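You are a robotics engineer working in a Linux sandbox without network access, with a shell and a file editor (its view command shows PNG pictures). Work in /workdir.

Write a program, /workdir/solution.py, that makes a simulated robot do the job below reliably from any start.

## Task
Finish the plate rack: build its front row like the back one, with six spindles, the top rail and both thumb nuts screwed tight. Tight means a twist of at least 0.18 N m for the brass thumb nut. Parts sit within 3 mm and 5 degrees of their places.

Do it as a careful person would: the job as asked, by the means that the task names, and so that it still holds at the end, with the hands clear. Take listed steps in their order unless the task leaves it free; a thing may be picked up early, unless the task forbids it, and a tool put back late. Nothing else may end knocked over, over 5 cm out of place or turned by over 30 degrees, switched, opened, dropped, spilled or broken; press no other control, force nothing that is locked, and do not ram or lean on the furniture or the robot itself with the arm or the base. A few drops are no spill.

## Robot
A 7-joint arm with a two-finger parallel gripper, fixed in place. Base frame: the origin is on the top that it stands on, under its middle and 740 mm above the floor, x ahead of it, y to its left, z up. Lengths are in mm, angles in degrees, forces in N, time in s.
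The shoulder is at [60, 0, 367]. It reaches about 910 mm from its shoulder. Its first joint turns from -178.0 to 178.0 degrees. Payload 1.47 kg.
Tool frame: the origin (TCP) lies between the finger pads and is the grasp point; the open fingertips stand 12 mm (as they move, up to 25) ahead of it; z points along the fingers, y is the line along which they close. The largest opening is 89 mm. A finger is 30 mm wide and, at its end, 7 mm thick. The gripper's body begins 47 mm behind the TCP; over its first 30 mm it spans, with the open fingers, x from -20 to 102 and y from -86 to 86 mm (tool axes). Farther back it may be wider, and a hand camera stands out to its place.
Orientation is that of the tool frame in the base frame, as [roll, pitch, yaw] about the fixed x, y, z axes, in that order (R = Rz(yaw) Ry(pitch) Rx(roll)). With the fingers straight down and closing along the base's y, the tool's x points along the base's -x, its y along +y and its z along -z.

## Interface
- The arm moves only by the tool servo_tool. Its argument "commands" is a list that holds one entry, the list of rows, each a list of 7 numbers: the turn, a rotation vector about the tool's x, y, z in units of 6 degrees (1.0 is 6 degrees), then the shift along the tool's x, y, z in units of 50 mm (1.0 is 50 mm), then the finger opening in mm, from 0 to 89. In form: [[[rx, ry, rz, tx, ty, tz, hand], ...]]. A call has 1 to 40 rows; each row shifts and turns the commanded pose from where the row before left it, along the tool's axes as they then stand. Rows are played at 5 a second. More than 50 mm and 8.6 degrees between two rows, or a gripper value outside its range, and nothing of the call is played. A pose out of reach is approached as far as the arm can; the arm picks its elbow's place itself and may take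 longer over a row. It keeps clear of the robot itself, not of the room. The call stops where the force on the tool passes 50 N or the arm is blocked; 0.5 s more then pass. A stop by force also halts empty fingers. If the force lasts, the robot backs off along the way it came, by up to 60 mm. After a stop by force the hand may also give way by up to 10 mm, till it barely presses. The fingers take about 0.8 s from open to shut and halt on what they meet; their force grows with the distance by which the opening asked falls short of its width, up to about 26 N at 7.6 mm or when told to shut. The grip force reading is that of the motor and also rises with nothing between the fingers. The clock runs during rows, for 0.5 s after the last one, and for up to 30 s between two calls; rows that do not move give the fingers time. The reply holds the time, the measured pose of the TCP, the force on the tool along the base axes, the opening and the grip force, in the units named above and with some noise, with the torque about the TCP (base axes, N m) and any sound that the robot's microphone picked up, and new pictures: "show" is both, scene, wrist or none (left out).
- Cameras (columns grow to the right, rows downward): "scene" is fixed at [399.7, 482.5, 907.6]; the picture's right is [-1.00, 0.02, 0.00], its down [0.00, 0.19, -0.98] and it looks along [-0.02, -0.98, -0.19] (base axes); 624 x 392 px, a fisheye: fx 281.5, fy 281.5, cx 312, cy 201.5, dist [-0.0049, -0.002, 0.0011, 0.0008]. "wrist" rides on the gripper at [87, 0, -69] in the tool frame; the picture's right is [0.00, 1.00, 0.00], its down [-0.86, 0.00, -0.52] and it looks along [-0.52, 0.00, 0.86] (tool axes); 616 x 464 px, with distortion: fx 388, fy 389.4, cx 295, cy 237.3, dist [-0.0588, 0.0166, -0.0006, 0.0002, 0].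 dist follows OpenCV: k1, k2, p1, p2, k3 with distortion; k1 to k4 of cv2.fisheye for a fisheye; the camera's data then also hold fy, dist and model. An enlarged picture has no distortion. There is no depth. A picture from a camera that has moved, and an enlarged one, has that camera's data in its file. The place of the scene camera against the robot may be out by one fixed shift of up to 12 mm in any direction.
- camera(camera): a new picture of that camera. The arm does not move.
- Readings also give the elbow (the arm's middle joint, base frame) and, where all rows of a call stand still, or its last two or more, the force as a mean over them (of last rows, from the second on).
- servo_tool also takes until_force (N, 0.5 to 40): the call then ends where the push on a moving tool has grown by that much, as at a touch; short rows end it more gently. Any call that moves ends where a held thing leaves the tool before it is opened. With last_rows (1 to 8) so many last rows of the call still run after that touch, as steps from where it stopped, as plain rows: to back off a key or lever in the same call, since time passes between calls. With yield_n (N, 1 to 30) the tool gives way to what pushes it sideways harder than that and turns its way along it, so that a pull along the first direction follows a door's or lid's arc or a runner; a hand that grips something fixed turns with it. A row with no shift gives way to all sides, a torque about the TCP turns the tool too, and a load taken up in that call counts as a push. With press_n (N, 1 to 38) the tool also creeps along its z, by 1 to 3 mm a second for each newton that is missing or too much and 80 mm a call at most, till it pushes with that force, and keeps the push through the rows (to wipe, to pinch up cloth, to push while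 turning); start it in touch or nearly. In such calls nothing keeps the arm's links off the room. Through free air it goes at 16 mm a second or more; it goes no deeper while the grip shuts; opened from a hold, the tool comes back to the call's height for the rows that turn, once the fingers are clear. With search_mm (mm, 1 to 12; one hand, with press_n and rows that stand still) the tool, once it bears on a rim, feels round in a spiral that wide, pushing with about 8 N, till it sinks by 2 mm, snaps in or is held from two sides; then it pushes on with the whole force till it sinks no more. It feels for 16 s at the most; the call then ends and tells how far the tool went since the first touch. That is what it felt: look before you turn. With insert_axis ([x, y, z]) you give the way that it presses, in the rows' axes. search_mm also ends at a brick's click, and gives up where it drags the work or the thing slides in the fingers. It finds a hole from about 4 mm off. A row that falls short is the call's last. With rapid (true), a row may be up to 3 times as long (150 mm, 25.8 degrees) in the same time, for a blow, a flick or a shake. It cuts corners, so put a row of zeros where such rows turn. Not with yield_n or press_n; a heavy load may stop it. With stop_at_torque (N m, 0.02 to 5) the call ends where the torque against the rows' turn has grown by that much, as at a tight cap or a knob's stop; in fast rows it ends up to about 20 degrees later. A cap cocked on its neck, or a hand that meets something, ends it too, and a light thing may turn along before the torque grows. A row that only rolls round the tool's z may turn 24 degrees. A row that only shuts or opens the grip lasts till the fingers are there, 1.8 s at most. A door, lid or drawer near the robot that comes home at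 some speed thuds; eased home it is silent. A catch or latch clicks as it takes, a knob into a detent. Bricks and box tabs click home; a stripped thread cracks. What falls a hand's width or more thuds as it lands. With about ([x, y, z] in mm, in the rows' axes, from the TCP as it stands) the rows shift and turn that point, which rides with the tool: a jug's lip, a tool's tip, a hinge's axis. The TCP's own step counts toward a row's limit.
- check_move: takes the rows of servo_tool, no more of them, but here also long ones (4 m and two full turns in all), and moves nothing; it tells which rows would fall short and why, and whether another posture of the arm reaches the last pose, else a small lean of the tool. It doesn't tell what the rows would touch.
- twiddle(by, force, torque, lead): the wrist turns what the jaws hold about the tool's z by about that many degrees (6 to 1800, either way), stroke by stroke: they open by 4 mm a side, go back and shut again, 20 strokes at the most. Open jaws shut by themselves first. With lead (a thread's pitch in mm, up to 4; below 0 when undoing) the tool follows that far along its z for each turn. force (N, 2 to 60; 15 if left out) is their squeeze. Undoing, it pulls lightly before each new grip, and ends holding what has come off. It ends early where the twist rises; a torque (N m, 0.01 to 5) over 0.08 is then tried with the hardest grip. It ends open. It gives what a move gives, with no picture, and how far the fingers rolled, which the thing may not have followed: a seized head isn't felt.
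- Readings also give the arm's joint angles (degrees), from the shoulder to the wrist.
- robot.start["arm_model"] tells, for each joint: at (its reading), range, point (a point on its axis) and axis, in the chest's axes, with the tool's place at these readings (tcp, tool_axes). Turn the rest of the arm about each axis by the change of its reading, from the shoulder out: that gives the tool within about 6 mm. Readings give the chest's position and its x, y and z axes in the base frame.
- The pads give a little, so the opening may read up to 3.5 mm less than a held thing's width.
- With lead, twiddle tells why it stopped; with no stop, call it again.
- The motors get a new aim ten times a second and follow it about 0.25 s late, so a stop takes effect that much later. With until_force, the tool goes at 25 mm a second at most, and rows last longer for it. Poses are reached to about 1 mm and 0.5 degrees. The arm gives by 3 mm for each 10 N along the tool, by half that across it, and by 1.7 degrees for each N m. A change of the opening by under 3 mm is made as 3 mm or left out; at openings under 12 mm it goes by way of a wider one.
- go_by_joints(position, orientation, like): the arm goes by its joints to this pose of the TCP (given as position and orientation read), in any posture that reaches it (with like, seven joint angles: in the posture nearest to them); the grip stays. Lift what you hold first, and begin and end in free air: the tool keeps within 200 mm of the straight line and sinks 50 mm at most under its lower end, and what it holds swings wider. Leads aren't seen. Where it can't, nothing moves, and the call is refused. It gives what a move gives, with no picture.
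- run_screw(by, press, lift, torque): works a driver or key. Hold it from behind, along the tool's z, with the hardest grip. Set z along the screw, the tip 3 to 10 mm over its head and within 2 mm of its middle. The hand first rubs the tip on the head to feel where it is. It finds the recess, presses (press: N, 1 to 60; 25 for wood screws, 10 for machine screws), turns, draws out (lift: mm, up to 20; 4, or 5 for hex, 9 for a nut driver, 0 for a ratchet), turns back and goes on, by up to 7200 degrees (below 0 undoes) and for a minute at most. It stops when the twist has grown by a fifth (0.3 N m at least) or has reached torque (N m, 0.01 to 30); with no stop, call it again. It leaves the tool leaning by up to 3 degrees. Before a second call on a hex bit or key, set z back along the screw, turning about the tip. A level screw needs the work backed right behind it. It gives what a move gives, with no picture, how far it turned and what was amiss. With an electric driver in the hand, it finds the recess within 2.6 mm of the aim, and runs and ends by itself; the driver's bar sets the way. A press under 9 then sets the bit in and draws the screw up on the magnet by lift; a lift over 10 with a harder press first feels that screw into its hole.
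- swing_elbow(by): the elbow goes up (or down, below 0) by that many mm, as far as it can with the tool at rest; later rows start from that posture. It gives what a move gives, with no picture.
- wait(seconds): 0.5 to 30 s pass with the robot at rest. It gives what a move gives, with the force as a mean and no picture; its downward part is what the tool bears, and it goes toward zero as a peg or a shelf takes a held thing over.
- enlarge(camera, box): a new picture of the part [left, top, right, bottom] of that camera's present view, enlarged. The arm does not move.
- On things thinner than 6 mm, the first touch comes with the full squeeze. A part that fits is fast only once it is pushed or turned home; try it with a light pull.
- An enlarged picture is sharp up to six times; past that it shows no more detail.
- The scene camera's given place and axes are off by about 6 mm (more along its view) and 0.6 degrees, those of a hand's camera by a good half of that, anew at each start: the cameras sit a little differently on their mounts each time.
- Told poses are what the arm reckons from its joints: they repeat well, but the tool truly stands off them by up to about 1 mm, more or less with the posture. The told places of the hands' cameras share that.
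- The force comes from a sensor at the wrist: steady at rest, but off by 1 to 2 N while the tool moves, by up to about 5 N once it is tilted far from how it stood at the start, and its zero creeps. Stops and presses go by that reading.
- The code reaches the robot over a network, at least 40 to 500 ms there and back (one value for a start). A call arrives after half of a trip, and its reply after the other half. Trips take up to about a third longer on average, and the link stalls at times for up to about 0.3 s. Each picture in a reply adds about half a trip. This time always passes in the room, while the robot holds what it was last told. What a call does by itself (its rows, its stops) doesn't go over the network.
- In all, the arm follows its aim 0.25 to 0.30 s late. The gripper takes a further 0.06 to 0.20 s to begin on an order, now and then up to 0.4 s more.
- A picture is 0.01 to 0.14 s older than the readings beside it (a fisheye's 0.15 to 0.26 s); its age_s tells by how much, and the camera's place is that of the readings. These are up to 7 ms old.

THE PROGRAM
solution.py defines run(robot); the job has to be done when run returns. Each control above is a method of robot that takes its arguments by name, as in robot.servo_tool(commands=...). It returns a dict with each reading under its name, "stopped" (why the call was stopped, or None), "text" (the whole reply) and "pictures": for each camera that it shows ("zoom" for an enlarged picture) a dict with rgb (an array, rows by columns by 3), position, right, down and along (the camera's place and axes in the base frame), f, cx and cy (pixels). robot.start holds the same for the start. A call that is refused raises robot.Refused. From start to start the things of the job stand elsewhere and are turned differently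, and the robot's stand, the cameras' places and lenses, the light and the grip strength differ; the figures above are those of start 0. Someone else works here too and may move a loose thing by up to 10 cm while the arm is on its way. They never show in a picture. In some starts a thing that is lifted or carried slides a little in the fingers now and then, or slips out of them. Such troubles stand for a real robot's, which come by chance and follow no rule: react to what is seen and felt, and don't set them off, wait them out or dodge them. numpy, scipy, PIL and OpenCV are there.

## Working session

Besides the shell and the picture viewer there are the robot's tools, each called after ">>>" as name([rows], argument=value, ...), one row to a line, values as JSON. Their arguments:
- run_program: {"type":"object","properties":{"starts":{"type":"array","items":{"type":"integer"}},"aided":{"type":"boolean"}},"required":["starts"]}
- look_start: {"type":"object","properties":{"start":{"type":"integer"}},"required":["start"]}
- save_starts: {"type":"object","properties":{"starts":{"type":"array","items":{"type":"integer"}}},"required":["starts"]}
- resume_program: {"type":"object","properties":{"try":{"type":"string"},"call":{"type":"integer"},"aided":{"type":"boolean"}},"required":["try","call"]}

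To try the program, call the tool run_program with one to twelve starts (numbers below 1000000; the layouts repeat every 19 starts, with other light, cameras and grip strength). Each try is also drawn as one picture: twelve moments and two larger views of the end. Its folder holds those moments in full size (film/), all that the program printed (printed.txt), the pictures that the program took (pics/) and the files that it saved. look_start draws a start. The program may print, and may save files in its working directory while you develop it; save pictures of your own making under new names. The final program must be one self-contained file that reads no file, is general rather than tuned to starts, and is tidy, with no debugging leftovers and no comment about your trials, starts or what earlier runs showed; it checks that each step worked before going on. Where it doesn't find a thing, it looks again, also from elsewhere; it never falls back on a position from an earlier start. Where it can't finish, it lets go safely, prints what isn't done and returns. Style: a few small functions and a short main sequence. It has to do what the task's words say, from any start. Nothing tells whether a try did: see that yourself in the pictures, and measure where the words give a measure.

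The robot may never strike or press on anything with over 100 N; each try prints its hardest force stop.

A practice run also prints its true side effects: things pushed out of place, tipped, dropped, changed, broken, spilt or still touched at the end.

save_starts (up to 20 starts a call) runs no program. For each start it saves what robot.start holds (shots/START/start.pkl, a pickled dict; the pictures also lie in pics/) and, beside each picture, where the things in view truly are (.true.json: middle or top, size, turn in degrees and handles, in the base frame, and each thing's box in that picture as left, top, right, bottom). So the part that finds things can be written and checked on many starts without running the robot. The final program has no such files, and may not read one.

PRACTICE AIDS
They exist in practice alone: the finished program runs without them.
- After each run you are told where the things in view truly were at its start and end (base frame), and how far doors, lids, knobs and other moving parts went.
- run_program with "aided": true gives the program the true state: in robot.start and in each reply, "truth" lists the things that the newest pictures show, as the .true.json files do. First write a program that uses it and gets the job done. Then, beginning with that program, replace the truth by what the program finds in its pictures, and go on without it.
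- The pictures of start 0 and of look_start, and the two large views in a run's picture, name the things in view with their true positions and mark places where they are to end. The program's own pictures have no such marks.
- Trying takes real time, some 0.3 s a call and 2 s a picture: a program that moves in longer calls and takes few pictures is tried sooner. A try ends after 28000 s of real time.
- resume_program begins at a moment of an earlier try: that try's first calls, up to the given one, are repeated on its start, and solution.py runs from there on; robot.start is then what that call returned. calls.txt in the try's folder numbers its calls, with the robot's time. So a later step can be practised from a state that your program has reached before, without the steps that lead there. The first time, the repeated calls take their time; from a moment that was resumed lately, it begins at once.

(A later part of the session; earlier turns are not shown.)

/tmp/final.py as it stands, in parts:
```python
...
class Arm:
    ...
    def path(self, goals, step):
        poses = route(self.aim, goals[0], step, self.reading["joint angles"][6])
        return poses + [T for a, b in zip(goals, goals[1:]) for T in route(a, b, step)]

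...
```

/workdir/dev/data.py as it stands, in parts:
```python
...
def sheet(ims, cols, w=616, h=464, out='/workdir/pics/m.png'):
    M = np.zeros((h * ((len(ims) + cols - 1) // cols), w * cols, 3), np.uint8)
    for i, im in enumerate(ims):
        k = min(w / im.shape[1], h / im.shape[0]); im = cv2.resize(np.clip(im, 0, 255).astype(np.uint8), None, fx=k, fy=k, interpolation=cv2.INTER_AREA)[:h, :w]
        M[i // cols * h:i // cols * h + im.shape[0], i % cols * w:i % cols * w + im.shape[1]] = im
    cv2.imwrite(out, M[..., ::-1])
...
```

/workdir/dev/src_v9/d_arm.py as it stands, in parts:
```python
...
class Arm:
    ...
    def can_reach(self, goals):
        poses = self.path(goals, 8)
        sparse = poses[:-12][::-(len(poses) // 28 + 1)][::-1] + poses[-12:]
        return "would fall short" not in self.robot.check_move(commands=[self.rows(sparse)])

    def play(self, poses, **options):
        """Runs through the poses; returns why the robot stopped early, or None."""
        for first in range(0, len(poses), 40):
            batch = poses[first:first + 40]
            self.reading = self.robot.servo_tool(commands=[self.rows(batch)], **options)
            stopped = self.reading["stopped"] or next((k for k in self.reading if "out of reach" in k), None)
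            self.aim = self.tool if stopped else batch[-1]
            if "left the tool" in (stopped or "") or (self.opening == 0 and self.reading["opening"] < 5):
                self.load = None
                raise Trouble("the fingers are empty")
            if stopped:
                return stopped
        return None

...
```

>>> run_program(starts=[200,201,202,203,204,205,206,207,208,209,210,211])

```text
start 200: the program ran to its end; ended at 1032 s after 554 calls; force stops 0; side effects: none; picture: runs/056_start200/film.png
truly, at the start (base frame, mm): plate rack middle [338.0, 427.0, 111.0], turned -87.0 degrees; maple spindle middle [252.0, 664.0, 100.0], turned -87.0 degrees; maple spindle middle [321.0, 667.0, 100.0], turned -87.0 degrees; maple spindle middle [391.0, 670.0, 100.0], turned -87.0 degrees; maple spindle middle [275.0, 184.0, 100.0], turned -87.0 degrees; maple spindle middle [344.0, 187.0, 100.0], turned -87.0 degrees; maple spindle middle [414.0, 191.0, 100.0], turned -87.0 degrees; walnut top rail middle [183.0, 420.0, 33.0], turned -87.0 degrees; brass thumb nut middle [186.0, 665.0, 22.0], turned -60.0 degrees; brass thumb nut middle [200.0, 180.0, 22.0], turned -87.0 degrees; plate rack kit board middle [303.0, 426.0, 19.0], turned -87.0 degrees
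truly, at the end (base frame, mm): plate rack middle [337.0, 427.0, 111.0], turned -87.0 degrees; maple spindle middle [274.0, 487.0, 104.0], turned -117.0 degrees; maple spindle middle [276.0, 445.0, 104.0], turned -117.0 degrees; maple spindle middle [272.0, 529.0, 104.0], turned -117.0 degrees; maple spindle middle [280.0, 361.0, 104.0], turned -87.0 degrees; maple spindle middle [278.0, 403.0, 104.0], turned -73.0 degrees; maple spindle middle [282.0, 319.0, 104.0], turned -73.0 degrees; walnut top rail middle [277.0, 425.0, 183.0], turned -87.0 degrees; brass thumb nut middle [270.0, 571.0, 200.0], turned -81.0 degrees; brass thumb nut middle [284.0, 277.0, 200.0], turned -76.0 degrees; plate rack kit board middle [303.0, 426.0, 19.0], turned -87.0 degrees
The front row is built and both thumb nuts are tight.

start 201: the program ran to its end; ended at 894 s after 452 calls; force stops 0; side effects: none; picture: runs/056_start201/film.png
truly, at the start (base frame, mm): plate rack middle [427.0, -369.0, 111.0], turned 178.0 degrees; maple spindle middle [664.0, -275.0, 100.0], turned -178.0 degrees; maple spindle middle [667.0, -345.0, 100.0], turned -178.0 degrees; maple spindle middle [669.0, -415.0, 100.0], turned -178.0 degrees; maple spindle middle [184.0, -291.0, 100.0], turned -178.0 degrees; maple spindle middle [187.0, -361.0, 100.0], turned -178.0 degrees; maple spindle middle [189.0, -431.0, 100.0], turned -178.0 degrees; walnut top rail middle [422.0, -203.0, 33.0], turned -178.0 degrees; brass thumb nut middle [662.0, -200.0, 22.0], turned -178.0 degrees; brass thumb nut middle [182.0, -216.0, 22.0], turned -178.0 degrees; plate rack kit board middle [426.0, -323.0, 19.0], turned -178.0 degrees
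truly, at the end (base frame, mm): plate rack middle [427.0, -369.0, 111.0], turned 178.0 degrees; maple spindle middle [534.0, -312.0, 104.0], turned 165.0 degrees; maple spindle middle [492.0, -311.0, 104.0], turned 164.0 degrees; maple spindle middle [450.0, -309.0, 104.0], turned 148.0 degrees; maple spindle middle [366.0, -306.0, 104.0], turned -151.0 degrees; maple spindle middle [408.0, -308.0, 104.0], turned -152.0 degrees; maple spindle middle [324.0, -305.0, 104.0], turned -152.0 degrees; walnut top rail middle [430.0, -309.0, 183.0], turned 178.0 degrees; brass thumb nut middle [576.0, -314.0, 200.0], turned 149.0 degrees; brass thumb nut middle [282.0, -304.0, 200.0], turned -149.0 degrees; plate rack kit board middle [426.0, -323.0, 19.0], turned -178.0 degrees
The front row is built and both thumb nuts are tight.

start 202: the program ran to its end; ended at 863 s after 467 calls; force stops 0; side effects: none; picture: runs/056_start202/film.png
truly, at the start (base frame, mm): plate rack middle [582.0, 87.0, 231.0], turned 87.0 degrees; maple spindle middle [644.0, -157.0, 220.0], turned 87.0 degrees; maple spindle middle [574.0, -153.0, 220.0], turned 87.0 degrees; maple spindle middle [504.0, -150.0, 220.0], turned 87.0 degrees; maple spindle middle [669.0, 322.0, 220.0], turned 87.0 degrees; maple spindle middle [599.0, 326.0, 220.0], turned 87.0 degrees; maple spindle middle [529.0, 330.0, 220.0], turned 87.0 degrees; walnut top rail middle [737.0, 79.0, 153.0], turned 87.0 degrees; brass thumb nut middle [710.0, -177.0, 142.0], turned 154.0 degrees; brass thumb nut middle [744.0, 319.0, 142.0], turned 87.0 degrees; cup hinge middle [380.0, -283.0, 142.0], turned 92.0 degrees; plate rack kit board middle [617.0, 85.0, 139.0], turned 87.0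 degrees; cup hinge middle [430.0, -285.0, 142.0], turned 85.0 degrees; cup hinge middle [328.0, -287.0, 142.0], turned 93.0 degrees; cup hinge middle [433.0, -358.0, 142.0], turned 88.0 degrees; cup hinge middle [330.0, -360.0, 142.0], turned 85.0 degrees
truly, at the end (base frame, mm): plate rack middle [582.0, 87.0, 231.0], turned 87.0 degrees; maple spindle middle [638.0, 21.0, 224.0], turned 132.0 degrees; maple spindle middle [640.0, 63.0, 224.0], turned 131.0 degrees; maple spindle middle [636.0, -21.0, 224.0], turned 72.0 degrees; maple spindle middle [645.0, 146.0, 224.0], turned 86.0 degrees; maple spindle middle [643.0, 104.0, 224.0], turned 87.0 degrees; maple spindle middle [647.0, 188.0, 224.0], turned 72.0 degrees; walnut top rail middle [642.0, 84.0, 303.0], turned 87.0 degrees; brass thumb nut middle [634.0, -63.0, 320.0], turned 151.0 degrees; brass thumb nut middle [649.0, 230.0, 320.0], turned 97.0 degrees; plate rack kit board middle [617.0, 85.0, 139.0], turned 87.0 degrees
The front row is built and both thumb nuts are tight.

start 203: the program ran to its end; ended at 899 s after 458 calls; force stops 0; side effects: none; picture: runs/056_start203/film.png
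truly, at the start (base frame, mm): plate rack middle [589.0, 2.0, 111.0], turned -134.0 degrees; maple spindle middle [701.0, 227.0, 100.0], turned -134.0 degrees; maple spindle middle [751.0, 179.0, 100.0], turned -134.0 degrees; maple spindle middle [802.0, 130.0, 100.0], turned -134.0 degrees; maple spindle middle [369.0, -120.0, 100.0], turned -134.0 degrees; maple spindle middle [419.0, -168.0, 100.0], turned -134.0 degrees; maple spindle middle [470.0, -217.0, 100.0], turned -134.0 degrees; walnut top rail middle [477.0, 109.0, 33.0], turned -134.0 degrees; brass thumb nut middle [629.0, 288.0, 22.0], turned 123.0 degrees; brass thumb nut middle [315.0, -68.0, 22.0], turned -134.0 degrees; plate rack kit board middle [564.0, 26.0, 19.0], turned -134.0 degrees
truly, at the end (base frame, mm): plate rack middle [589.0, 1.0, 111.0], turned -134.0 degrees; maple spindle middle [589.0, 89.0, 104.0], turned -148.0 degrees; maple spindle middle [560.0, 58.0, 104.0], turned -163.0 degrees; maple spindle middle [618.0, 119.0, 104.0], turned 121.0 degrees; maple spindle middle [502.0, -2.0, 104.0], turned -118.0 degrees; maple spindle middle [531.0, 28.0, 104.0], turned -104.0 degrees; maple spindle middle [473.0, -33.0, 104.0], turned -103.0 degrees; walnut top rail middle [546.0, 43.0, 183.0], turned -134.0 degrees; brass thumb nut middle [647.0, 149.0, 200.0], turned 106.0 degrees; brass thumb nut middle [444.0, -63.0, 200.0], turned -122.0 degrees; plate rack kit board middle [564.0, 26.0, 19.0], turned -134.0 degrees
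The front row is built and both thumb nuts are tight.

start 204: the program ran to its end; ended at 1099 s after 569 calls; force stops 0; side effects: none; picture: runs/056_start204/film.png
truly, at the start (base frame, mm): plate rack middle [467.0, -317.0, 111.0], turned -179.0 degrees; maple spindle middle [707.0, -240.0, 100.0], turned -179.0 degrees; maple spindle middle [707.0, -310.0, 100.0], turned -179.0 degrees; maple spindle middle [708.0, -379.0, 100.0], turned -179.0 degrees; maple spindle middle [227.0, -245.0, 100.0], turned -179.0 degrees; maple spindle middle [227.0, -315.0, 100.0], turned -179.0 degrees; maple spindle middle [228.0, -385.0, 100.0], turned -179.0 degrees; walnut top rail middle [466.0, -162.0, 33.0], turned -179.0 degrees; brass thumb nut middle [724.0, -155.0, 22.0], turned -76.0 degrees; brass thumb nut middle [226.0, -170.0, 22.0], turned -179.0 degrees; plate rack kit board middle [467.0, -282.0, 19.0], turned -179.0 degrees
truly, at the end (base frame, mm): plate rack middle [467.0, -317.0, 111.0], turned -179.0 degrees; maple spindle middle [530.0, -256.0, 104.0], turned 150.0 degrees; maple spindle middle [488.0, -257.0, 104.0], turned 150.0 degrees; maple spindle middle [572.0, -256.0, 104.0], turned 151.0 degrees; maple spindle middle [404.0, -257.0, 104.0], turned -165.0 degrees; maple spindle middle [446.0, -257.0, 104.0], turned -165.0 degrees; maple spindle middle [362.0, -258.0, 104.0], turned -165.0 degrees; walnut top rail middle [467.0, -257.0, 183.0], turned -179.0 degrees; brass thumb nut middle [614.0, -255.0, 200.0], turned -108.0 degrees; brass thumb nut middle [320.0, -258.0, 200.0], turned -132.0 degrees; plate rack kit board middle [467.0, -282.0, 19.0], turned -179.0 degrees
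Trouble: the fingers are empty.
The front row is built and both thumb nuts are tight.

start 205: the program ran to its end; ended at 1010 s after 462 calls; force stops 0; side effects: none; picture: runs/056_start205/film.png
truly, at the start (base frame, mm): plate rack middle [585.0, 88.0, 231.0], turned 87.0 degrees; maple spindle middle [646.0, -156.0, 220.0], turned 87.0 degrees; maple spindle middle [576.0, -152.0, 220.0], turned 87.0 degrees; maple spindle middle [506.0, -148.0, 220.0], turned 87.0 degrees; maple spindle middle [674.0, 323.0, 220.0], turned 87.0 degrees; maple spindle middle [604.0, 327.0, 220.0], turned 87.0 degrees; maple spindle middle [534.0, 331.0, 220.0], turned 87.0 degrees; walnut top rail middle [740.0, 79.0, 153.0], turned 87.0 degrees; brass thumb nut middle [721.0, -161.0, 142.0], turned 87.0 degrees; brass thumb nut middle [749.0, 319.0, 142.0], turned 87.0 degrees; cup hinge middle [380.0, -283.0, 142.0], turned 92.0 degrees; cup hinge middle [328.0, -287.0, 142.0], turned 93.0 degrees; cup hinge middle [430.0, -285.0, 142.0], turned 85.0 degrees; plate rack kit board middle [620.0, 86.0, 139.0], turned 87.0 degrees
truly, at the end (base frame, mm): plate rack middle [585.0, 88.0, 231.0], turned 86.0 degrees; maple spindle middle [641.0, 21.0, 224.0], turned 131.0 degrees; maple spindle middle [644.0, 63.0, 224.0], turned 130.0 degrees; maple spindle middle [638.0, -21.0, 224.0], turned 72.0 degrees; maple spindle middle [649.0, 147.0, 224.0], turned 83.0 degrees; maple spindle middle [646.0, 105.0, 224.0], turned 86.0 degrees; maple spindle middle [651.0, 189.0, 224.0], turned 71.0 degrees; walnut top rail middle [645.0, 83.0, 303.0], turned 86.0 degrees; brass thumb nut middle [636.0, -63.0, 320.0], turned 82.0 degrees; brass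 thumb nut middle [654.0, 231.0, 320.0], turned 95.0 degrees; plate rack kit board middle [620.0, 86.0, 139.0], turned 87.0 degrees
The front row is built and both thumb nuts are tight.

start 206: the program ran to its end; ended at 893 s after 465 calls; force stops 0; side effects: none; picture: runs/056_start206/film.png
truly, at the start (base frame, mm): plate rack middle [550.0, 68.0, 111.0], turned -135.0 degrees; maple spindle middle [665.0, 292.0, 100.0], turned -135.0 degrees; maple spindle middle [714.0, 243.0, 100.0], turned -135.0 degrees; maple spindle middle [764.0, 194.0, 100.0], turned -135.0 degrees; maple spindle middle [328.0, -50.0, 100.0], turned -135.0 degrees; maple spindle middle [378.0, -99.0, 100.0], turned -135.0 degrees; maple spindle middle [427.0, -148.0, 100.0], turned -135.0 degrees; walnut top rail middle [439.0, 177.0, 33.0], turned -135.0 degrees; brass thumb nut middle [611.0, 345.0, 22.0], turned -135.0 degrees; brass thumb nut middle [274.0, 3.0, 22.0], turned -135.0 degrees; plate rack kit board middle [525.0, 93.0, 19.0], turned -135.0 degrees
truly, at the end (base frame, mm): plate rack middle [549.0, 69.0, 111.0], turned -135.0 degrees; maple spindle middle [551.0, 156.0, 104.0], turned -165.0 degrees; maple spindle middle [521.0, 126.0, 104.0], turned -164.0 degrees; maple spindle middle [580.0, 186.0, 104.0], turned -149.0 degrees; maple spindle middle [462.0, 66.0, 104.0], turned -120.0 degrees; maple spindle middle [491.0, 96.0, 104.0], turned -120.0 degrees; maple spindle middle [432.0, 37.0, 104.0], turned -105.0 degrees; walnut top rail middle [507.0, 111.0, 183.0], turned -135.0 degrees; brass thumb nut middle [610.0, 215.0, 200.0], turned -154.0 degrees; brass thumb nut middle [402.0, 7.0, 200.0], turned -119.0 degrees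; plate rack kit board middle [525.0, 93.0, 19.0], turned -135.0 degrees
The front row is built and both thumb nuts are tight.

start 207: the program ran to its end; ended at 990 s after 553 calls; force stops 0; side effects: none; picture: runs/056_start207/film.png
truly, at the start (base frame, mm): plate rack middle [414.0, 417.0, 111.0], turned -89.0 degrees; maple spindle middle [335.0, 656.0, 100.0], turned -89.0 degrees; maple spindle middle [405.0, 657.0, 100.0], turned -89.0 degrees; maple spindle middle [475.0, 658.0, 100.0], turned -89.0 degrees; maple spindle middle [343.0, 176.0, 100.0], turned -89.0 degrees; maple spindle middle [413.0, 177.0, 100.0], turned -89.0 degrees; maple spindle middle [483.0, 178.0, 100.0], turned -89.0 degrees; walnut top rail middle [259.0, 415.0, 33.0], turned -89.0 degrees; brass thumb nut middle [277.0, 636.0, 22.0], turned 37.0 degrees; brass thumb nut middle [268.0, 175.0, 22.0], turned -89.0 degrees; plate rack kit board middle [379.0, 416.0, 19.0], turned -89.0 degrees
truly, at the end (base frame, mm): plate rack middle [414.0, 417.0, 111.0], turned -89.0 degrees; maple spindle middle [353.0, 479.0, 104.0], turned -104.0 degrees; maple spindle middle [354.0, 437.0, 104.0], turned -14.0 degrees; maple spindle middle [352.0, 521.0, 104.0], turned -119.0 degrees; maple spindle middle [355.0, 353.0, 104.0], turned -75.0 degrees; maple spindle middle [354.0, 395.0, 104.0], turned -74.0 degrees; maple spindle middle [355.0, 311.0, 104.0], turned -59.0 degrees; walnut top rail middle [353.0, 416.0, 183.0], turned -89.0 degrees; brass thumb nut middle [352.0, 563.0, 200.0], turned -2.0 degrees; brass thumb nut middle [356.0, 269.0, 200.0], turned -78.0 degrees; plate rack kit board middle [379.0, 416.0, 19.0], turned -89.0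 degrees
Trouble: the fingers are empty.
The front row is built and both thumb nuts are tight.

start 208: the program ran to its end; ended at 902 s after 458 calls; force stops 0; side effects: none; picture: runs/056_start208/film.png
truly, at the start (base frame, mm): plate rack middle [344.0, 158.0, 111.0], turned -89.0 degrees; maple spindle middle [266.0, 398.0, 100.0], turned -89.0 degrees; maple spindle middle [336.0, 398.0, 100.0], turned -89.0 degrees; maple spindle middle [406.0, 399.0, 100.0], turned -89.0 degrees; maple spindle middle [271.0, -82.0, 100.0], turned -89.0 degrees; maple spindle middle [341.0, -82.0, 100.0], turned -89.0 degrees; maple spindle middle [411.0, -81.0, 100.0], turned -89.0 degrees; walnut top rail middle [189.0, 157.0, 33.0], turned -89.0 degrees; brass thumb nut middle [198.0, 412.0, 22.0], turned 54.0 degrees; brass thumb nut middle [196.0, -83.0, 22.0], turned -89.0 degrees; plate rack kit board middle [309.0, 158.0, 19.0], turned -89.0 degrees
truly, at the end (base frame, mm): plate rack middle [342.0, 157.0, 111.0], turned -90.0 degrees; maple spindle middle [281.0, 220.0, 104.0], turned -104.0 degrees; maple spindle middle [282.0, 178.0, 104.0], turned -104.0 degrees; maple spindle middle [281.0, 262.0, 104.0], turned -89.0 degrees; maple spindle middle [282.0, 94.0, 104.0], turned -45.0 degrees; maple spindle middle [282.0, 136.0, 104.0], turned -45.0 degrees; maple spindle middle [283.0, 52.0, 104.0], turned -31.0 degrees; walnut top rail middle [282.0, 157.0, 183.0], turned -90.0 degrees; brass thumb nut middle [281.0, 304.0, 200.0], turned 20.0 degrees; brass thumb nut middle [283.0, 10.0, 200.0], turned -63.0 degrees; plate rack kit board middle [309.0, 158.0, 19.0], turned -89.0 degrees
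The front row is built and both thumb nuts are tight.

start 209: the program ran to its end; ended at 1180 s after 707 calls; force stops 0; side effects: none; picture: runs/056_start209/film.png
truly, at the start (base frame, mm): plate rack middle [574.0, 78.0, 231.0], turned 90.0 degrees; maple spindle middle [648.0, -163.0, 220.0], turned 90.0 degrees; maple spindle middle [578.0, -162.0, 220.0], turned 90.0 degrees; maple spindle middle [508.0, -162.0, 220.0], turned 90.0 degrees; maple spindle middle [650.0, 317.0, 220.0], turned 90.0 degrees; maple spindle middle [580.0, 318.0, 220.0], turned 90.0 degrees; maple spindle middle [510.0, 318.0, 220.0], turned 90.0 degrees; walnut top rail middle [729.0, 77.0, 153.0], turned 90.0 degrees; brass thumb nut middle [723.0, -163.0, 142.0], turned 90.0 degrees; brass thumb nut middle [725.0, 317.0, 142.0], turned 90.0 degrees; plate rack kit board middle [609.0, 77.0, 139.0], turned 90.0 degrees
truly, at the end (base frame, mm): plate rack middle [574.0, 77.0, 231.0], turned 90.0 degrees; maple spindle middle [633.0, 14.0, 224.0], turned 134.0 degrees; maple spindle middle [633.0, 56.0, 224.0], turned 134.0 degrees; maple spindle middle [633.0, -28.0, 224.0], turned 74.0 degrees; maple spindle middle [634.0, 140.0, 224.0], turned 94.0 degrees; maple spindle middle [634.0, 98.0, 224.0], turned 89.0 degrees; maple spindle middle [634.0, 182.0, 224.0], turned 88.0 degrees; walnut top rail middle [634.0, 77.0, 303.0], turned 90.0 degrees; brass thumb nut middle [633.0, -70.0, 320.0], turned 92.0 degrees; brass thumb nut middle [634.0, 224.0, 320.0], turned -66.0 degrees; plate rack kit board middle [609.0, 77.0, 139.0], turned 90.0 degrees
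Trouble: the fingers are empty.
Trouble: the fingers are empty.
Trouble: the fallen thumb nut is out of reach.
Trouble: the fallen thumb nut is out of reach.
Trouble: the fingers are empty.
The front row is built and both thumb nuts are tight.

start 210: the program ran to its end; ended at 834 s after 462 calls; force stops 0; side effects: none; picture: runs/056_start210/film.png
truly, at the start (base frame, mm): plate rack middle [562.0, 87.0, 231.0], turned 91.0 degrees; maple spindle middle [639.0, -152.0, 220.0], turned 91.0 degrees; maple spindle middle [569.0, -152.0, 220.0], turned 91.0 degrees; maple spindle middle [499.0, -153.0, 220.0], turned 91.0 degrees; maple spindle middle [635.0, 328.0, 220.0], turned 91.0 degrees; maple spindle middle [565.0, 327.0, 220.0], turned 91.0 degrees; maple spindle middle [495.0, 327.0, 220.0], turned 91.0 degrees; walnut top rail middle [717.0, 89.0, 153.0], turned 91.0 degrees; brass thumb nut middle [714.0, -151.0, 142.0], turned 91.0 degrees; brass thumb nut middle [710.0, 329.0, 142.0], turned 91.0 degrees; plate rack kit board middle [597.0, 88.0, 139.0], turned 91.0 degrees
truly, at the end (base frame, mm): plate rack middle [561.0, 87.0, 231.0], turned 91.0 degrees; maple spindle middle [621.0, 25.0, 224.0], turned 135.0 degrees; maple spindle middle [621.0, 67.0, 224.0], turned 135.0 degrees; maple spindle middle [622.0, -17.0, 224.0], turned 75.0 degrees; maple spindle middle [620.0, 151.0, 224.0], turned 91.0 degrees; maple spindle middle [621.0, 109.0, 224.0], turned 90.0 degrees; maple spindle middle [620.0, 193.0, 224.0], turned 90.0 degrees; walnut top rail middle [621.0, 89.0, 303.0], turned 91.0 degrees; brass thumb nut middle [622.0, -59.0, 320.0], turned 87.0 degrees; brass thumb nut middle [619.0,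 235.0, 320.0], turned 74.0 degrees; plate rack kit board middle [597.0, 88.0, 139.0], turned 91.0 degrees
The front row is built and both thumb nuts are tight.

start 211: the program ran to its end; ended at 1022 s after 482 calls; force stops 0; side effects: none; picture: runs/056_start211/film.png
truly, at the start (base frame, mm): plate rack middle [358.0, 155.0, 111.0], turned -92.0 degrees; maple spindle middle [292.0, 398.0, 100.0], turned -92.0 degrees; maple spindle middle [362.0, 395.0, 100.0], turned -92.0 degrees; maple spindle middle [432.0, 393.0, 100.0], turned -92.0 degrees; maple spindle middle [275.0, -82.0, 100.0], turned -92.0 degrees; maple spindle middle [344.0, -84.0, 100.0], turned -92.0 degrees; maple spindle middle [414.0, -87.0, 100.0], turned -92.0 degrees; walnut top rail middle [203.0, 161.0, 33.0], turned -92.0 degrees; brass thumb nut middle [217.0, 401.0, 22.0], turned -92.0 degrees; brass thumb nut middle [200.0, -79.0, 22.0], turned -92.0 degrees; plate rack kit board middle [323.0, 157.0, 19.0], turned -92.0 degrees
truly, at the end (base frame, mm): plate rack middle [358.0, 155.0, 111.0], turned -92.0 degrees; maple spindle middle [300.0, 220.0, 104.0], turned -106.0 degrees; maple spindle middle [299.0, 178.0, 104.0], turned -107.0 degrees; maple spindle middle [302.0, 262.0, 104.0], turned -92.0 degrees; maple spindle middle [296.0, 94.0, 104.0], turned -47.0 degrees; maple spindle middle [297.0, 136.0, 104.0], turned -47.0 degrees; maple spindle middle [294.0, 52.0, 104.0], turned -32.0 degrees; walnut top rail middle [298.0, 156.0, 183.0], turned -92.0 degrees; brass thumb nut middle [303.0, 304.0, 200.0], turned -108.0 degrees; brass thumb nut middle [293.0, 10.0, 200.0], turned -67.0 degrees; plate rack kit board middle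 [323.0, 157.0, 19.0], turned -92.0 degrees
The front row is built and both thumb nuts are tight.
```

```bash
cd /workdir; ls runs/056_start209 runs/056_start209/pics | head -20; ls runs/056_start209/pics | wc -l; awk '{print $4}' runs/056_start209/calls.txt | uniq -c | awk '{n+=$1; printf "%s×%s(%d) ", $2,$1,n}' | sed 's/servo_tool/S/g; s/check_move/chk/g; s/camera/C/g; s/enlarge/Z/g' | cut -c1500-; cat dev/show.py
```

```text
runs/056_start209:
calls.txt
film
film.png
pics
printed.txt
solution.py

runs/056_start209/pics:
000_scene.json
000_scene.png
000_wrist.json
000_wrist.png
004_wrist.json
004_wrist.png
007_wrist.json
007_wrist.png
011_wrist.json
011_wrist.png
013_wrist.json
338
8) swing_elbow×1(249) C×1(250) chk×1(251) S×1(252) swing_elbow×1(253) C×1(254) chk×1(255) S×1(256) Z×1(257) chk×1(258) S×1(259) Z×1(260) chk×1(261) S×1(262) swing_elbow×1(263) Z×1(264) chk×1(265) S×1(266) swing_elbow×1(267) Z×1(268) S×1(269) chk×2(271) S×1(272) chk×2(274) S×1(275) swing_elbow×1(276) S×1(277) C×1(278) S×7(285) Z×1(286) S×1(287) Z×1(288) S×1(289) Z×1(290) S×1(291) Z×1(292) S×1(293) Z×1(294) S×1(295) Z×1(296) S×1(297) Z×1(298) S×1(299) Z×1(300) S×1(301) Z×3(304) S×8(312) Z×1(313) chk×4(317) S×2(319) chk×2(321) S×2(323) C×1(324) S×5(329) Z×1(330) S×1(331) Z×1(332) S×1(333) Z×1(334) S×1(335) Z×1(336) S×1(337) Z×1(338) S×1(339) Z×1(340) S×1(341) Z×3(344) S×7(351) Z×1(352) chk×4(356) S×2(358) swing_elbow×1(359) C×1(360) chk×1(361) S×1(362) C×1(363) chk×1(364) S×1(365) swing_elbow×1(366) C×1(367) chk×1(368) S×1(369) swing_elbow×1(370) C×1(371) chk×1(372) S×1(373) swing_elbow×1(374) C×1(375) chk×4(379) S×2(381) swing_elbow×1(382) C×1(383) S×1(384) chk×2(386) S×1(387) swing_elbow×1(388) S×1(389) C×1(390) S×9(399) C×1(400) S×5(405) C×1(406) chk×4(410) S×2(412) C×1(413) S×1(414) chk×2(416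) S×1(417) swing_elbow×1(418) S×1(419) C×1(420) S×6(426) Z×2(428) S×8(436) Z×1(437) chk×4(441) S×7(448) twiddle×1(449) S×1(450) twiddle×1(451) S×5(456) twiddle×1(457) S×3(460) twiddle×1(461) chk×4(465) S×2(467) C×1(468) S×1(469) chk×2(471) S×2(473) C×1(474) S×9(483) chk×4(487) S×2(489) C×1(490) S×1(491) C×1(492) chk×1(493) S×1(494) C×1(495) chk×1(496) S×1(497) C×1(498) chk×1(499) S×1(500) C×1(501) chk×1(502) S×1(503) swing_elbow×1(504) C×1(505) chk×1(506) S×1(507) Z×1(508) chk×1(509) S×1(510) Z×1(511) chk×1(512) S×1(513) Z×1(514) chk×1(515) S×1(516) swing_elbow×1(517) Z×1(518) S×1(519) chk×4(523) S×2(525) swing_elbow×1(526) C×1(527) S×1(528) swing_elbow×1(529) C×1(530) chk×1(531) S×1(532) C×1(533) chk×1(534) S×1(535) C×1(536) chk×1(537) S×1(538) C×1(539) chk×1(540) S×1(541) C×1(542) chk×1(543) S×1(544) Z×1(545) chk×1(546) S×1(547) Z×1(548) chk×1(549) S×1(550) Z×1(551) chk×1(552) S×1(553) Z×1(554) S×1(555) chk×4(559) S×2(561) swing_elbow×1(562) C×1(563) S×1(564) C×1(565) chk×1(566) S×1(567) C×1(568) chk×1(569) S×1(570) C×1(571) chk×1(572) S×1(573) C×1(574) chk×1(575) S×1(576) swing_elbow×1(577) C×1(578) chk×1(579) S×1(580) Z×1(581) chk×1(582) S×1(583) swing_elbow×1(584) Z×1(585) chk×1(586) S×1(587) Z×1(588) chk×1(589) S×1(590) swing_elbow×1(591) Z×1(592) S×1(593) chk×3(596) S×6(602) chk×4(606) S×2(608) swing_elbow×1(609) C×1(610) S×1(611) swing_elbow×1(612) C×1(613) chk×1(614) S×1(615) C×1(616) chk×1(617) S×1(618) C×1(619) chk×1(620) S×1(621) swing_elbow×1(622) C×1(623) chk×1(624) S×1(625) swing_elbow×1(626) C×1(627) chk×1(628) S×1(629) Z×1(630) chk×1(631) S×1(632) Z×1(633) chk×1(634) S×1(635) Z×1(636) chk×1(637) S×1(638) swing_elbow×1(639) Z×1(640) S×1(641) chk×2(643) S×1(644) chk×2(646) S×2(648) C×1(649) S×9(658) Z×2(660) S×8(668) Z×1(669) chk×4(673) S×4(677) twiddle×1(678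) S×5(683) twiddle×1(684) S×5(689) twiddle×1(690) S×4(694) twiddle×1(695) chk×4(699) S×2(701) C×1(702) chk×4(706) S×1(707) 
import sys; sys.path.insert(0,'dev')
from data import *
ims=[]
for a in sys.argv[1:]:
    run,ns=a.split(':'); S={s.n:s for s in shots(glob.glob('runs/'+run)[0])}
    ims+=[label(S[k].load().rgb,f"{run} {k}") for n in ns.split(",") for k in [min(S,key=lambda k:abs(k-int(n)))]]
sheet(ims,4,w=460,h=345)
```

```bash
cd /workdir; rm -f pics/m.png; python - <<'EOF'
import cv2, numpy as np, glob
ns=[474,490,508,511,514,518,545,554,581,585,588,592,630,633,636,649]
ims=[]
for n in ns:
    f=glob.glob(f'runs/056_start209/pics/{n:03d}_*.png')[0]
    im=cv2.resize(cv2.imread(f),(400,300)); cv2.putText(im,str(n),(5,20),0,0.7,(0,255,255),2); ims.append(im)
cv2.imwrite('pics/m.png',np.vstack([np.hstack(ims[k:k+4]) for k in range(0,16,4)]))
EOF
```

```text
Traceback (most recent call last):
  File "<stdin>", line 5, in <module>
IndexError: list index out of range
```

View /workdir/pics/m.png

```text
The path /workdir/pics/m.png does not exist. Please provide a valid path.
```

```bash
cd /workdir; ls runs/056_start209/pics | grep png | tail -45 | tr '\n' ' '; cat > dev/sheet.py <<'EOF'
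"""usage: sheet.py run n,n,n -> pics/m.png from the pictures nearest to these calls"""
import cv2, numpy as np, glob, sys, os
fs={int(os.path.basename(f).split('_')[0]):f for f in glob.glob(f'/workdir/runs/{sys.argv[1]}/pics/*.png') if 'scene' not in f}
ims=[]
for n in sys.argv[2].split(','):
    k=min(fs,key=lambda k:abs(k-int(n)))
    im=cv2.resize(cv2.imread(fs[k]),(400,300)); cv2.putText(im,str(k),(5,20),0,0.7,(0,255,255),2); ims.append(im)
while len(ims)%4: ims.append(np.zeros_like(ims[0]))
if os.path.exists('/workdir/pics/m.png'): os.remove('/workdir/pics/m.png')
cv2.imwrite('/workdir/pics/m.png',np.vstack([np.hstack(ims[k:k+4]) for k in range(0,len(ims),4)]))
EOF
python dev/sheet.py 056_start209 474,490,508,511,514,518,545,554,581,585,588,592,630,633,636,649
```

```text
537_wrist.png 539_wrist.png 543_wrist.png 546_wrist.png 549_wrist.png 553_wrist.png 556_zoom.png 559_zoom.png 562_zoom.png 566_zoom.png 576_wrist.png 579_wrist.png 582_wrist.png 585_wrist.png 588_wrist.png 591_wrist.png 594_zoom.png 597_zoom.png 600_zoom.png 604_zoom.png 613_wrist.png 615_wrist.png 618_wrist.png 621_wrist.png 624_wrist.png 628_wrist.png 631_zoom.png 636_zoom.png 639_zoom.png 643_zoom.png 661_wrist.png 664_wrist.png 668_wrist.png 671_wrist.png 675_wrist.png 679_wrist.png 682_zoom.png 685_zoom.png 688_zoom.png 692_zoom.png 701_wrist.png 712_zoom.png 713_zoom.png 722_zoom.png 757_wrist.png 
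```

View /workdir/pics/m.png

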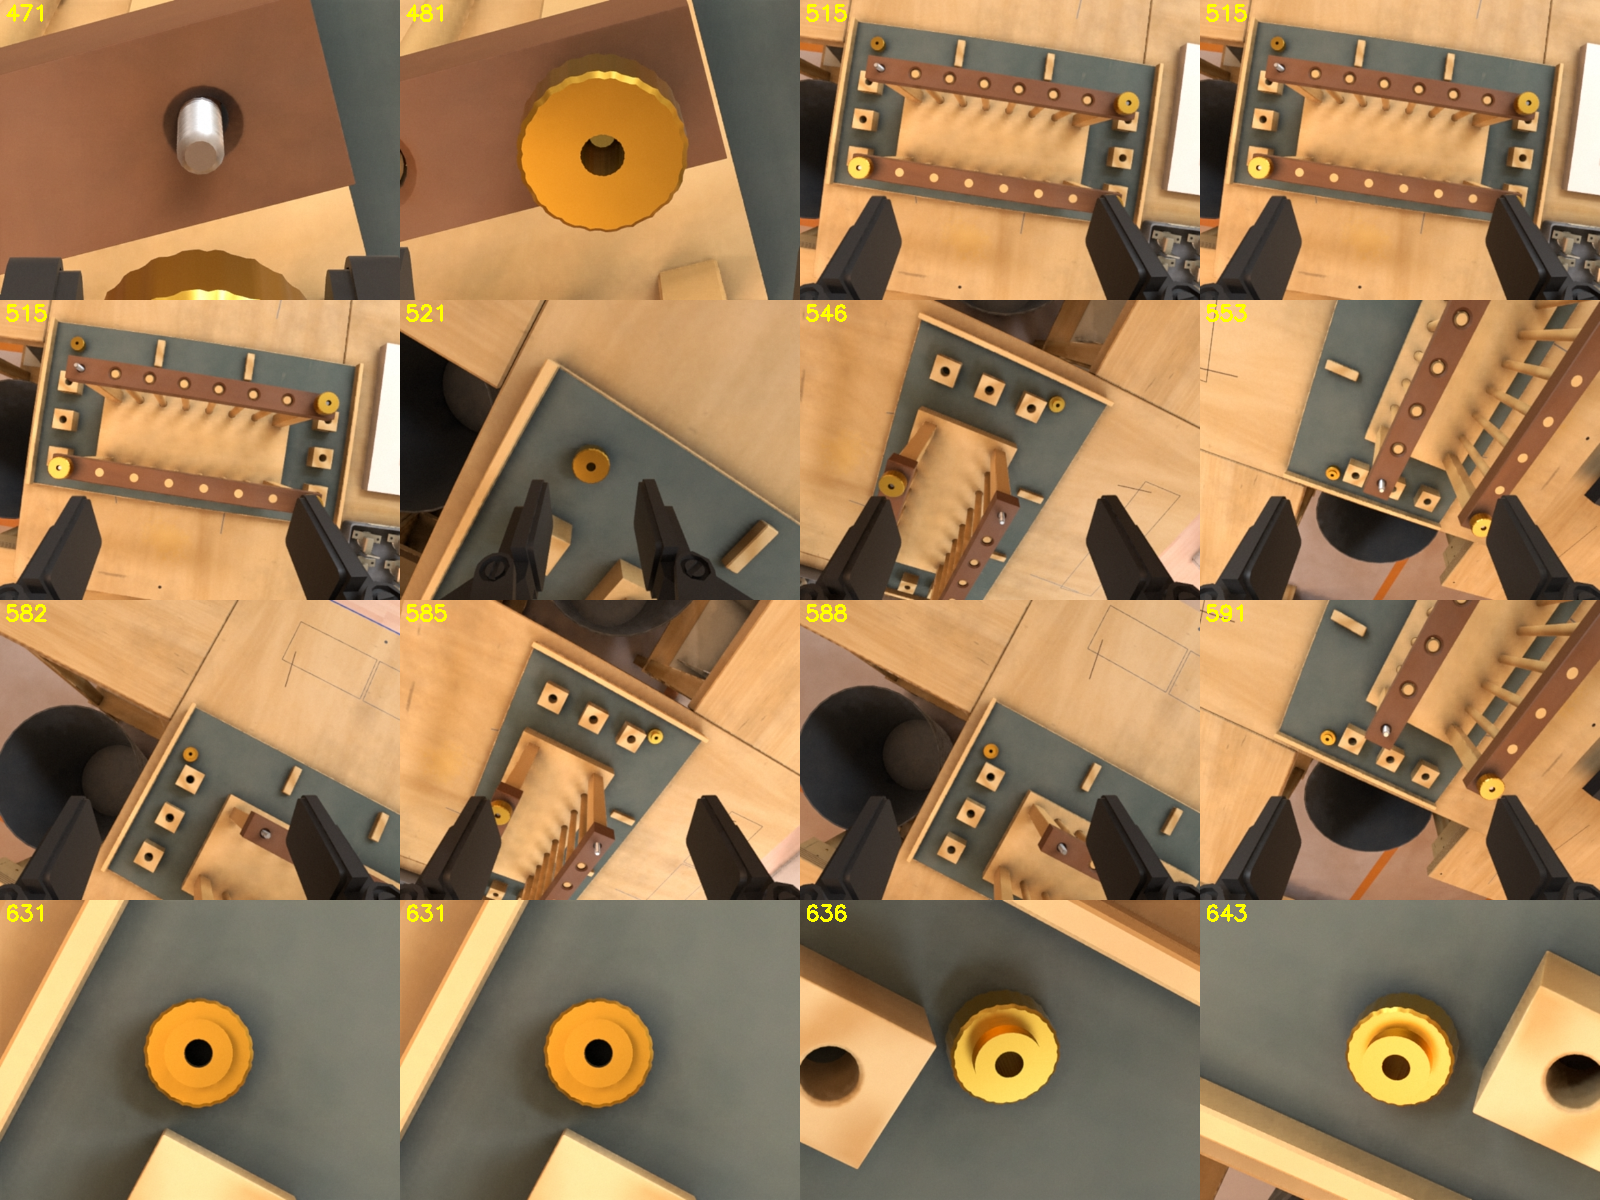

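```bash
cd /workdir; python dev/sheet.py 056_start209 661,664,668,682,685,688,692,701,712,713,722,757; sed -n '590,606p' runs/056_start209/calls.txt
```

```text
590 871.3 s servo_tool
591 872.2 s swing_elbow
592 872.3 s enlarge
593 877.5 s servo_tool
594 883.6 s check_move
595 883.6 s check_move
596 883.7 s check_move
597 887.8 s servo_tool
598 889.0 s servo_tool
599 892.2 s servo_tool
600 893.6 s servo_tool
601 895.3 s servo_tool
602 896.5 s servo_tool
603 896.6 s check_move
604 896.6 s check_move
605 896.7 s check_move
606 896.8 s check_move
```

View /workdir/pics/m.png

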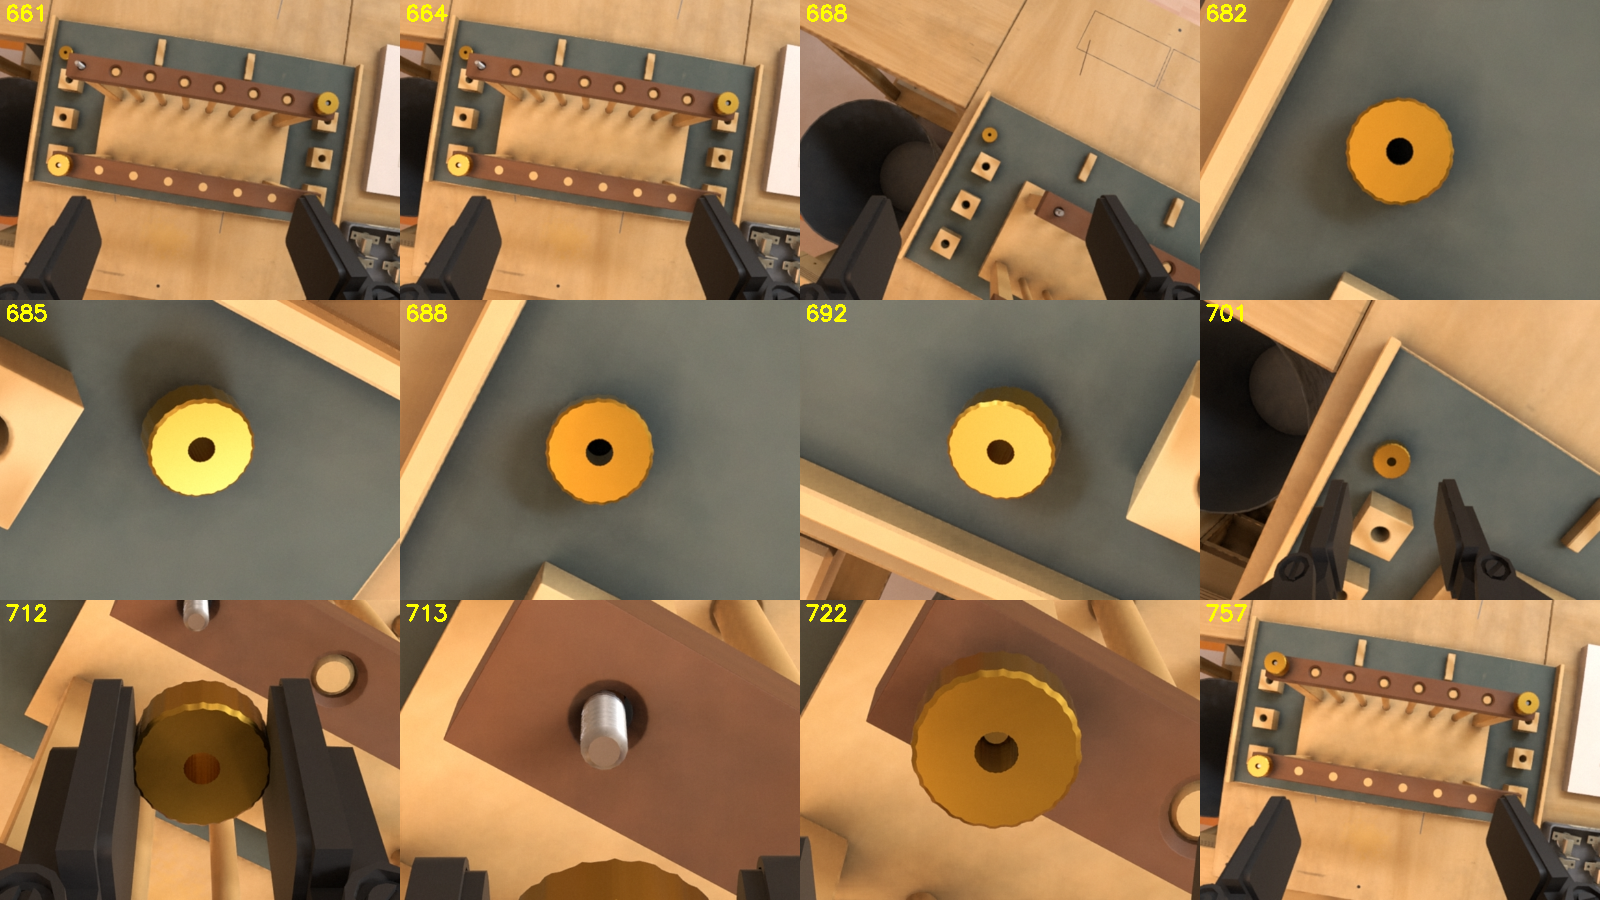

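```bash
cd /workdir; cat dev/t46.py dev/t47.py; cat dev/data.py
```

```text
"""offline planning on a recorded state"""
import sys,pickle,glob,time,numpy as np
sys.path.insert(0,'/workdir'); import solution as S; from solution import *
def live(v):
    if isinstance(v,str) and v[:1]=='@': return getattr(S,v[1:])
    if isinstance(v,(list,tuple)): return type(v)(live(x) for x in v)
    if isinstance(v,dict): return {live(a):live(b) for a,b in v.items()}
    return v
class Fake(S._Arm):
    def __init__(s,c,mount):
        s.reading=c['r']; s.aim=s.tool; s.mount=mount; s.opening=89; s.correction=np.eye(4); s.load=None
    def grip(s,o): s.opening=o
    def can_reach(s,goals):
        P=np.array(s.path(goals,45)); sp,ah=stretch(P); r,b,t=posture(P)[2]
        return sp.max()<640 and sp.min()>140 and b.min()>5 and b.max()<175
def state(run,n):
    D=pickle.load(open(glob.glob('/workdir/runs/'+run)[0]+'/calls.pkl','rb'))
    c=[c for c in D['calls'] if c['n']<=n and 'position' in c['r'] and 'joint angles' in c['r']][-1]
    k=[c for c in D['calls'] if c['n']<=n][-1]['kit']
    kit=S._Kit(k['rack']); vars(kit).update(live(k)); return Fake(c,D['mount']),kit,D
if __name__=='__main__':
    arm,kit,D=state('031_start103',335)
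    print([ (k.name,apply(inverse(kit.rack),T[:3,3]).round()) for k,T in kit.fallen])
    part=kit.suspect; arm.opening=23
    fr,g,sl=pinches(Spindle,part); c=sl+awkwardness(g,kit,23)
    for k in np.argsort(c)[:12]:
        balls=hand_balls(23); way=[*column(kit,g[k])[::-1],g[k]]
        cen=in_world(np.array(arm.path(way,10)),balls[:,:3])
        print(round(c[k],1),'strain',strain(g[k]).round(1),'tip',apply(inverse(kit.rack),apply(g[k],UP*25)).round(),'z',g[k][:3,2].round(2),stretch(g[k]),np.round(posture(g[k])[2]),'path',crowding(cen,*balls[:,3:].T,kit.boxes()).max().round(1))
    print([x['r'].get('text','')[:200] for x in D['calls'] if 333<=x['n']<=336])
"""coverage of the regrasp planner on plausible landing poses"""
import sys; sys.path.insert(0,'/workdir/dev'); from t46 import *
LAY={}
for d in sorted(glob.glob('/workdir/runs/0[23]*/calls.pkl')):
    st=int(d.split('start')[1].split('/')[0])
    if int(d.split('/')[-2][:3])>=22 and st%19 not in LAY: LAY[st%19]=d
def layout(k,cache={}):
    if k not in cache:
        D=pickle.load(open(LAY[k],'rb')); cs=[c for c in D['calls'] if c.get('kit') and c['kit'].get('holders') and 'joint angles' in c['r']]
        cache[k]=(cs[0],D['mount'])
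    c,m=cache[k]; kit=S._Kit(c['kit']['rack']); st=live(c['kit'])
    kit.board,kit.holders,kit.loose=st['board'],st['holders'],list(st['loose'])
    arm=Fake(c,m); arm.aim=overhead(kit,viewpoint(arm,kit.rack[:3,3],340)); return arm,kit
def free(kit,kind,T,r):
    pts=apply(T,np.linspace((0,0,r),(0,0,kind.size[2]-r),20)); return crowding(pts,r-.6,.1,kit.boxes())==0
def spindle_case(rng,k):
    arm,kit=layout(k); n=rng.integers(0,6); order=(2,1,0,3,4,5)
    for i in range(n+1):
        x=ROW[order[i]]; ps=kit.parts(Spindle)
        if ps: kit.forget(min(ps,key=lambda T:distance(T,kit.rack@pose((np.sign(x)*500,-10,0)))))
        if i<n: kit.fitted.append((Spindle,pose((x,FRONT,HOLE_FLOOR))))
    side=np.sign(ROW[order[n]])
    while True:
        u=rng.uniform()
        if u<.6: c,a=(side*rng.uniform(-60,150),rng.uniform(-45,45),28),rng.normal(0,15)
        elif u<.8: c,a=(side*rng.uniform(178,215),rng.uniform(-90,70),6),rng.normal(90,15)
        else: c,a=(side*rng.uniform(0,160),rng.uniform(-80,60),28),rng.uniform(0,180)
        T=kit.rack@upright(c,a)@pose(turn=(0,90,0))@pose(-UP*86)
        if free(kit,Spindle,T,6): return arm,kit,T,(n,np.round(c).tolist(),round(a))
def nut_case(rng,k):
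    arm,kit=layout(k); side=rng.choice([-1,1])
    kit.loose=[(Nut,T) for T in kit.parts(Nut) if apply(inverse(kit.rack),T[:3,3])[0]>0 and side<0]
    kit.fitted+=[(Spindle,pose((x,FRONT,HOLE_FLOOR))) for x in ROW]+[(Rail,pose((0,FRONT,160)))]
    while True:
        c=np.array([side*rng.uniform(120,290),rng.uniform(-190,-20),8.]); c[2]+=22*(abs(c[0])<165 and c[1]>-80)
        tilt=rng.choice([0,180],p=[.65,.35]); T=kit.rack@pose(c,(tilt,0,0))@pose(-UP*8)
        if crowding(apply(T,circle(12.5,UP*8)[0]),0,.1,kit.boxes())==0: return arm,kit,T,(c.round().tolist(),int(tilt))
if __name__=='__main__':
    kind={'s':Spindle,'n':Nut}[sys.argv[1]]; ok=0; N=range(int(sys.argv[2]),int(sys.argv[3])); t=time.time()
    for i in N:
        rng=np.random.default_rng(i); k=sorted(LAY)[i%len(LAY)]
        arm,kit,T,info=(spindle_case if kind is Spindle else nut_case)(rng,k)
        if kind is Nut and info[1]==0:
            arm.opening=42
            try: choose_grasp(arm,kit,Nut,T,kit.rack@pose((np.sign(info[0][0])*POST,FRONT,184))); ok+=1; continue
            except Trouble: pass
        arm.opening=kind.size[1]+11
        try: choose_regrasp(arm,kit,kind,T); ok+=1
        except Trouble: print(i,'layout',k,info,'r',radius(T[:3,3]).round(),S.LOG[-1],flush=True)
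    print(ok,'of',len(N),len(LAY),'layouts',round((time.time()-t)/len(N),1),'s each')
import pickle, glob, sys, os, time, numpy as np, cv2
np.set_printoptions(precision=2, suppress=True, linewidth=190)
def load(*names):
    g = {'log': (print if os.environ.get('V') else lambda *a: None), 'truth_off': lambda *a: ''}
    for n in names: exec(compile(open(f'/workdir/src/{n}').read(), n, 'exec'), g)
    return g
SRC = sorted(os.path.basename(f) for f in glob.glob('/workdir/src/*.py'))
G = load(*SRC); globals().update({k: v for k, v in G.items() if not k.startswith('__')})
class Shot: pass
def shots(run, who=None):
    D = pickle.load(open(f'{run}/calls.pkl', 'rb')); last = None; truth = []; out = []
    names = sorted((f for f in glob.glob(f'{run}/pics/*.png') if 'scene' not in f), key=lambda f: int(os.path.basename(f).split('_')[0]))
    ns = [c['n'] for c in D['calls'] if c['name'] != 'start' and set(c['pics']) - {'scene'}]
    files = dict(zip(ns[::-1], names[::-1]))
    for c in D['calls']:
        if 'position' in c['r']: last = c['r']
        if c['r'].get('truth'): truth = c['r']['truth']
        for cam, p in c['pics'].items():
            if cam == 'scene' or c['name'] == 'start' or (who and not any(w in c['who'] for w in who)): continue
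            s = Shot(); s.n, s.who, s.cam, s.r, s.truth, s.run = c['n'], c['who'], cam, last, truth, run
            s.file = files[c['n']]
            s.tool = pose(last['position']); s.tool[:3, :3] = Rotation.from_euler('xyz', last['orientation'], degrees=True).as_matrix()
            told = camera_pose(p); told[:3, 3] = (s.tool @ D['mount'])[:3, 3]
            s.load = lambda p=p, s=s, told=told: View(dict(p, rgb=cv2.imread(s.file)[..., ::-1]), told, D['correction'], s.r['opening'] if s.cam == 'wrist' else np.inf)
            out.append(s)
    return out
def true(s, name):
    return [t for t in s.truth if t['name'] == {'s': 'maple spindle', 'r': 'walnut top rail', 'n': 'brass thumb nut', 'k': 'plate rack'}[name]]
def foot(t): return upright((*t['centre'][:2], t['foot_top_z'][0]), t['yaw'])
def draw(view, T, outline, im=None, k=1, col=(0, 255, 0)):
    if im is None: im = cv2.resize(np.clip(view.rgb, 0, 255).astype(np.uint8), None, fx=k, fy=k, interpolation=cv2.INTER_CUBIC)
    if T is not None:
        for p in (view.project(apply(T, outline[0])) + .5) * k - .5: cv2.circle(im, tuple(int(v * 16) for v in np.clip(p, -9999, 9999)), 16, col, -1, cv2.LINE_AA, 4)
    return im
def sheet(ims, cols, w=616, h=464, out='/workdir/pics/m.png'):
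    M = np.zeros((h * ((len(ims) + cols - 1) // cols), w * cols, 3), np.uint8)
    for i, im in enumerate(ims):
        k = min(w / im.shape[1], h / im.shape[0]); im = cv2.resize(np.clip(im, 0, 255).astype(np.uint8), None, fx=k, fy=k, interpolation=cv2.INTER_AREA)[:h, :w]
        M[i // cols * h:i // cols * h + im.shape[0], i % cols * w:i % cols * w + im.shape[1]] = im
    cv2.imwrite(out, M[..., ::-1])
def label(im, t):
    im = np.ascontiguousarray(np.clip(im, 0, 255).astype(np.uint8)); cv2.putText(im, t, (4, int(im.shape[0] / 18)), 0, im.shape[0] / 600, (255, 0, 255), max(1, im.shape[0] // 250)); return im
```

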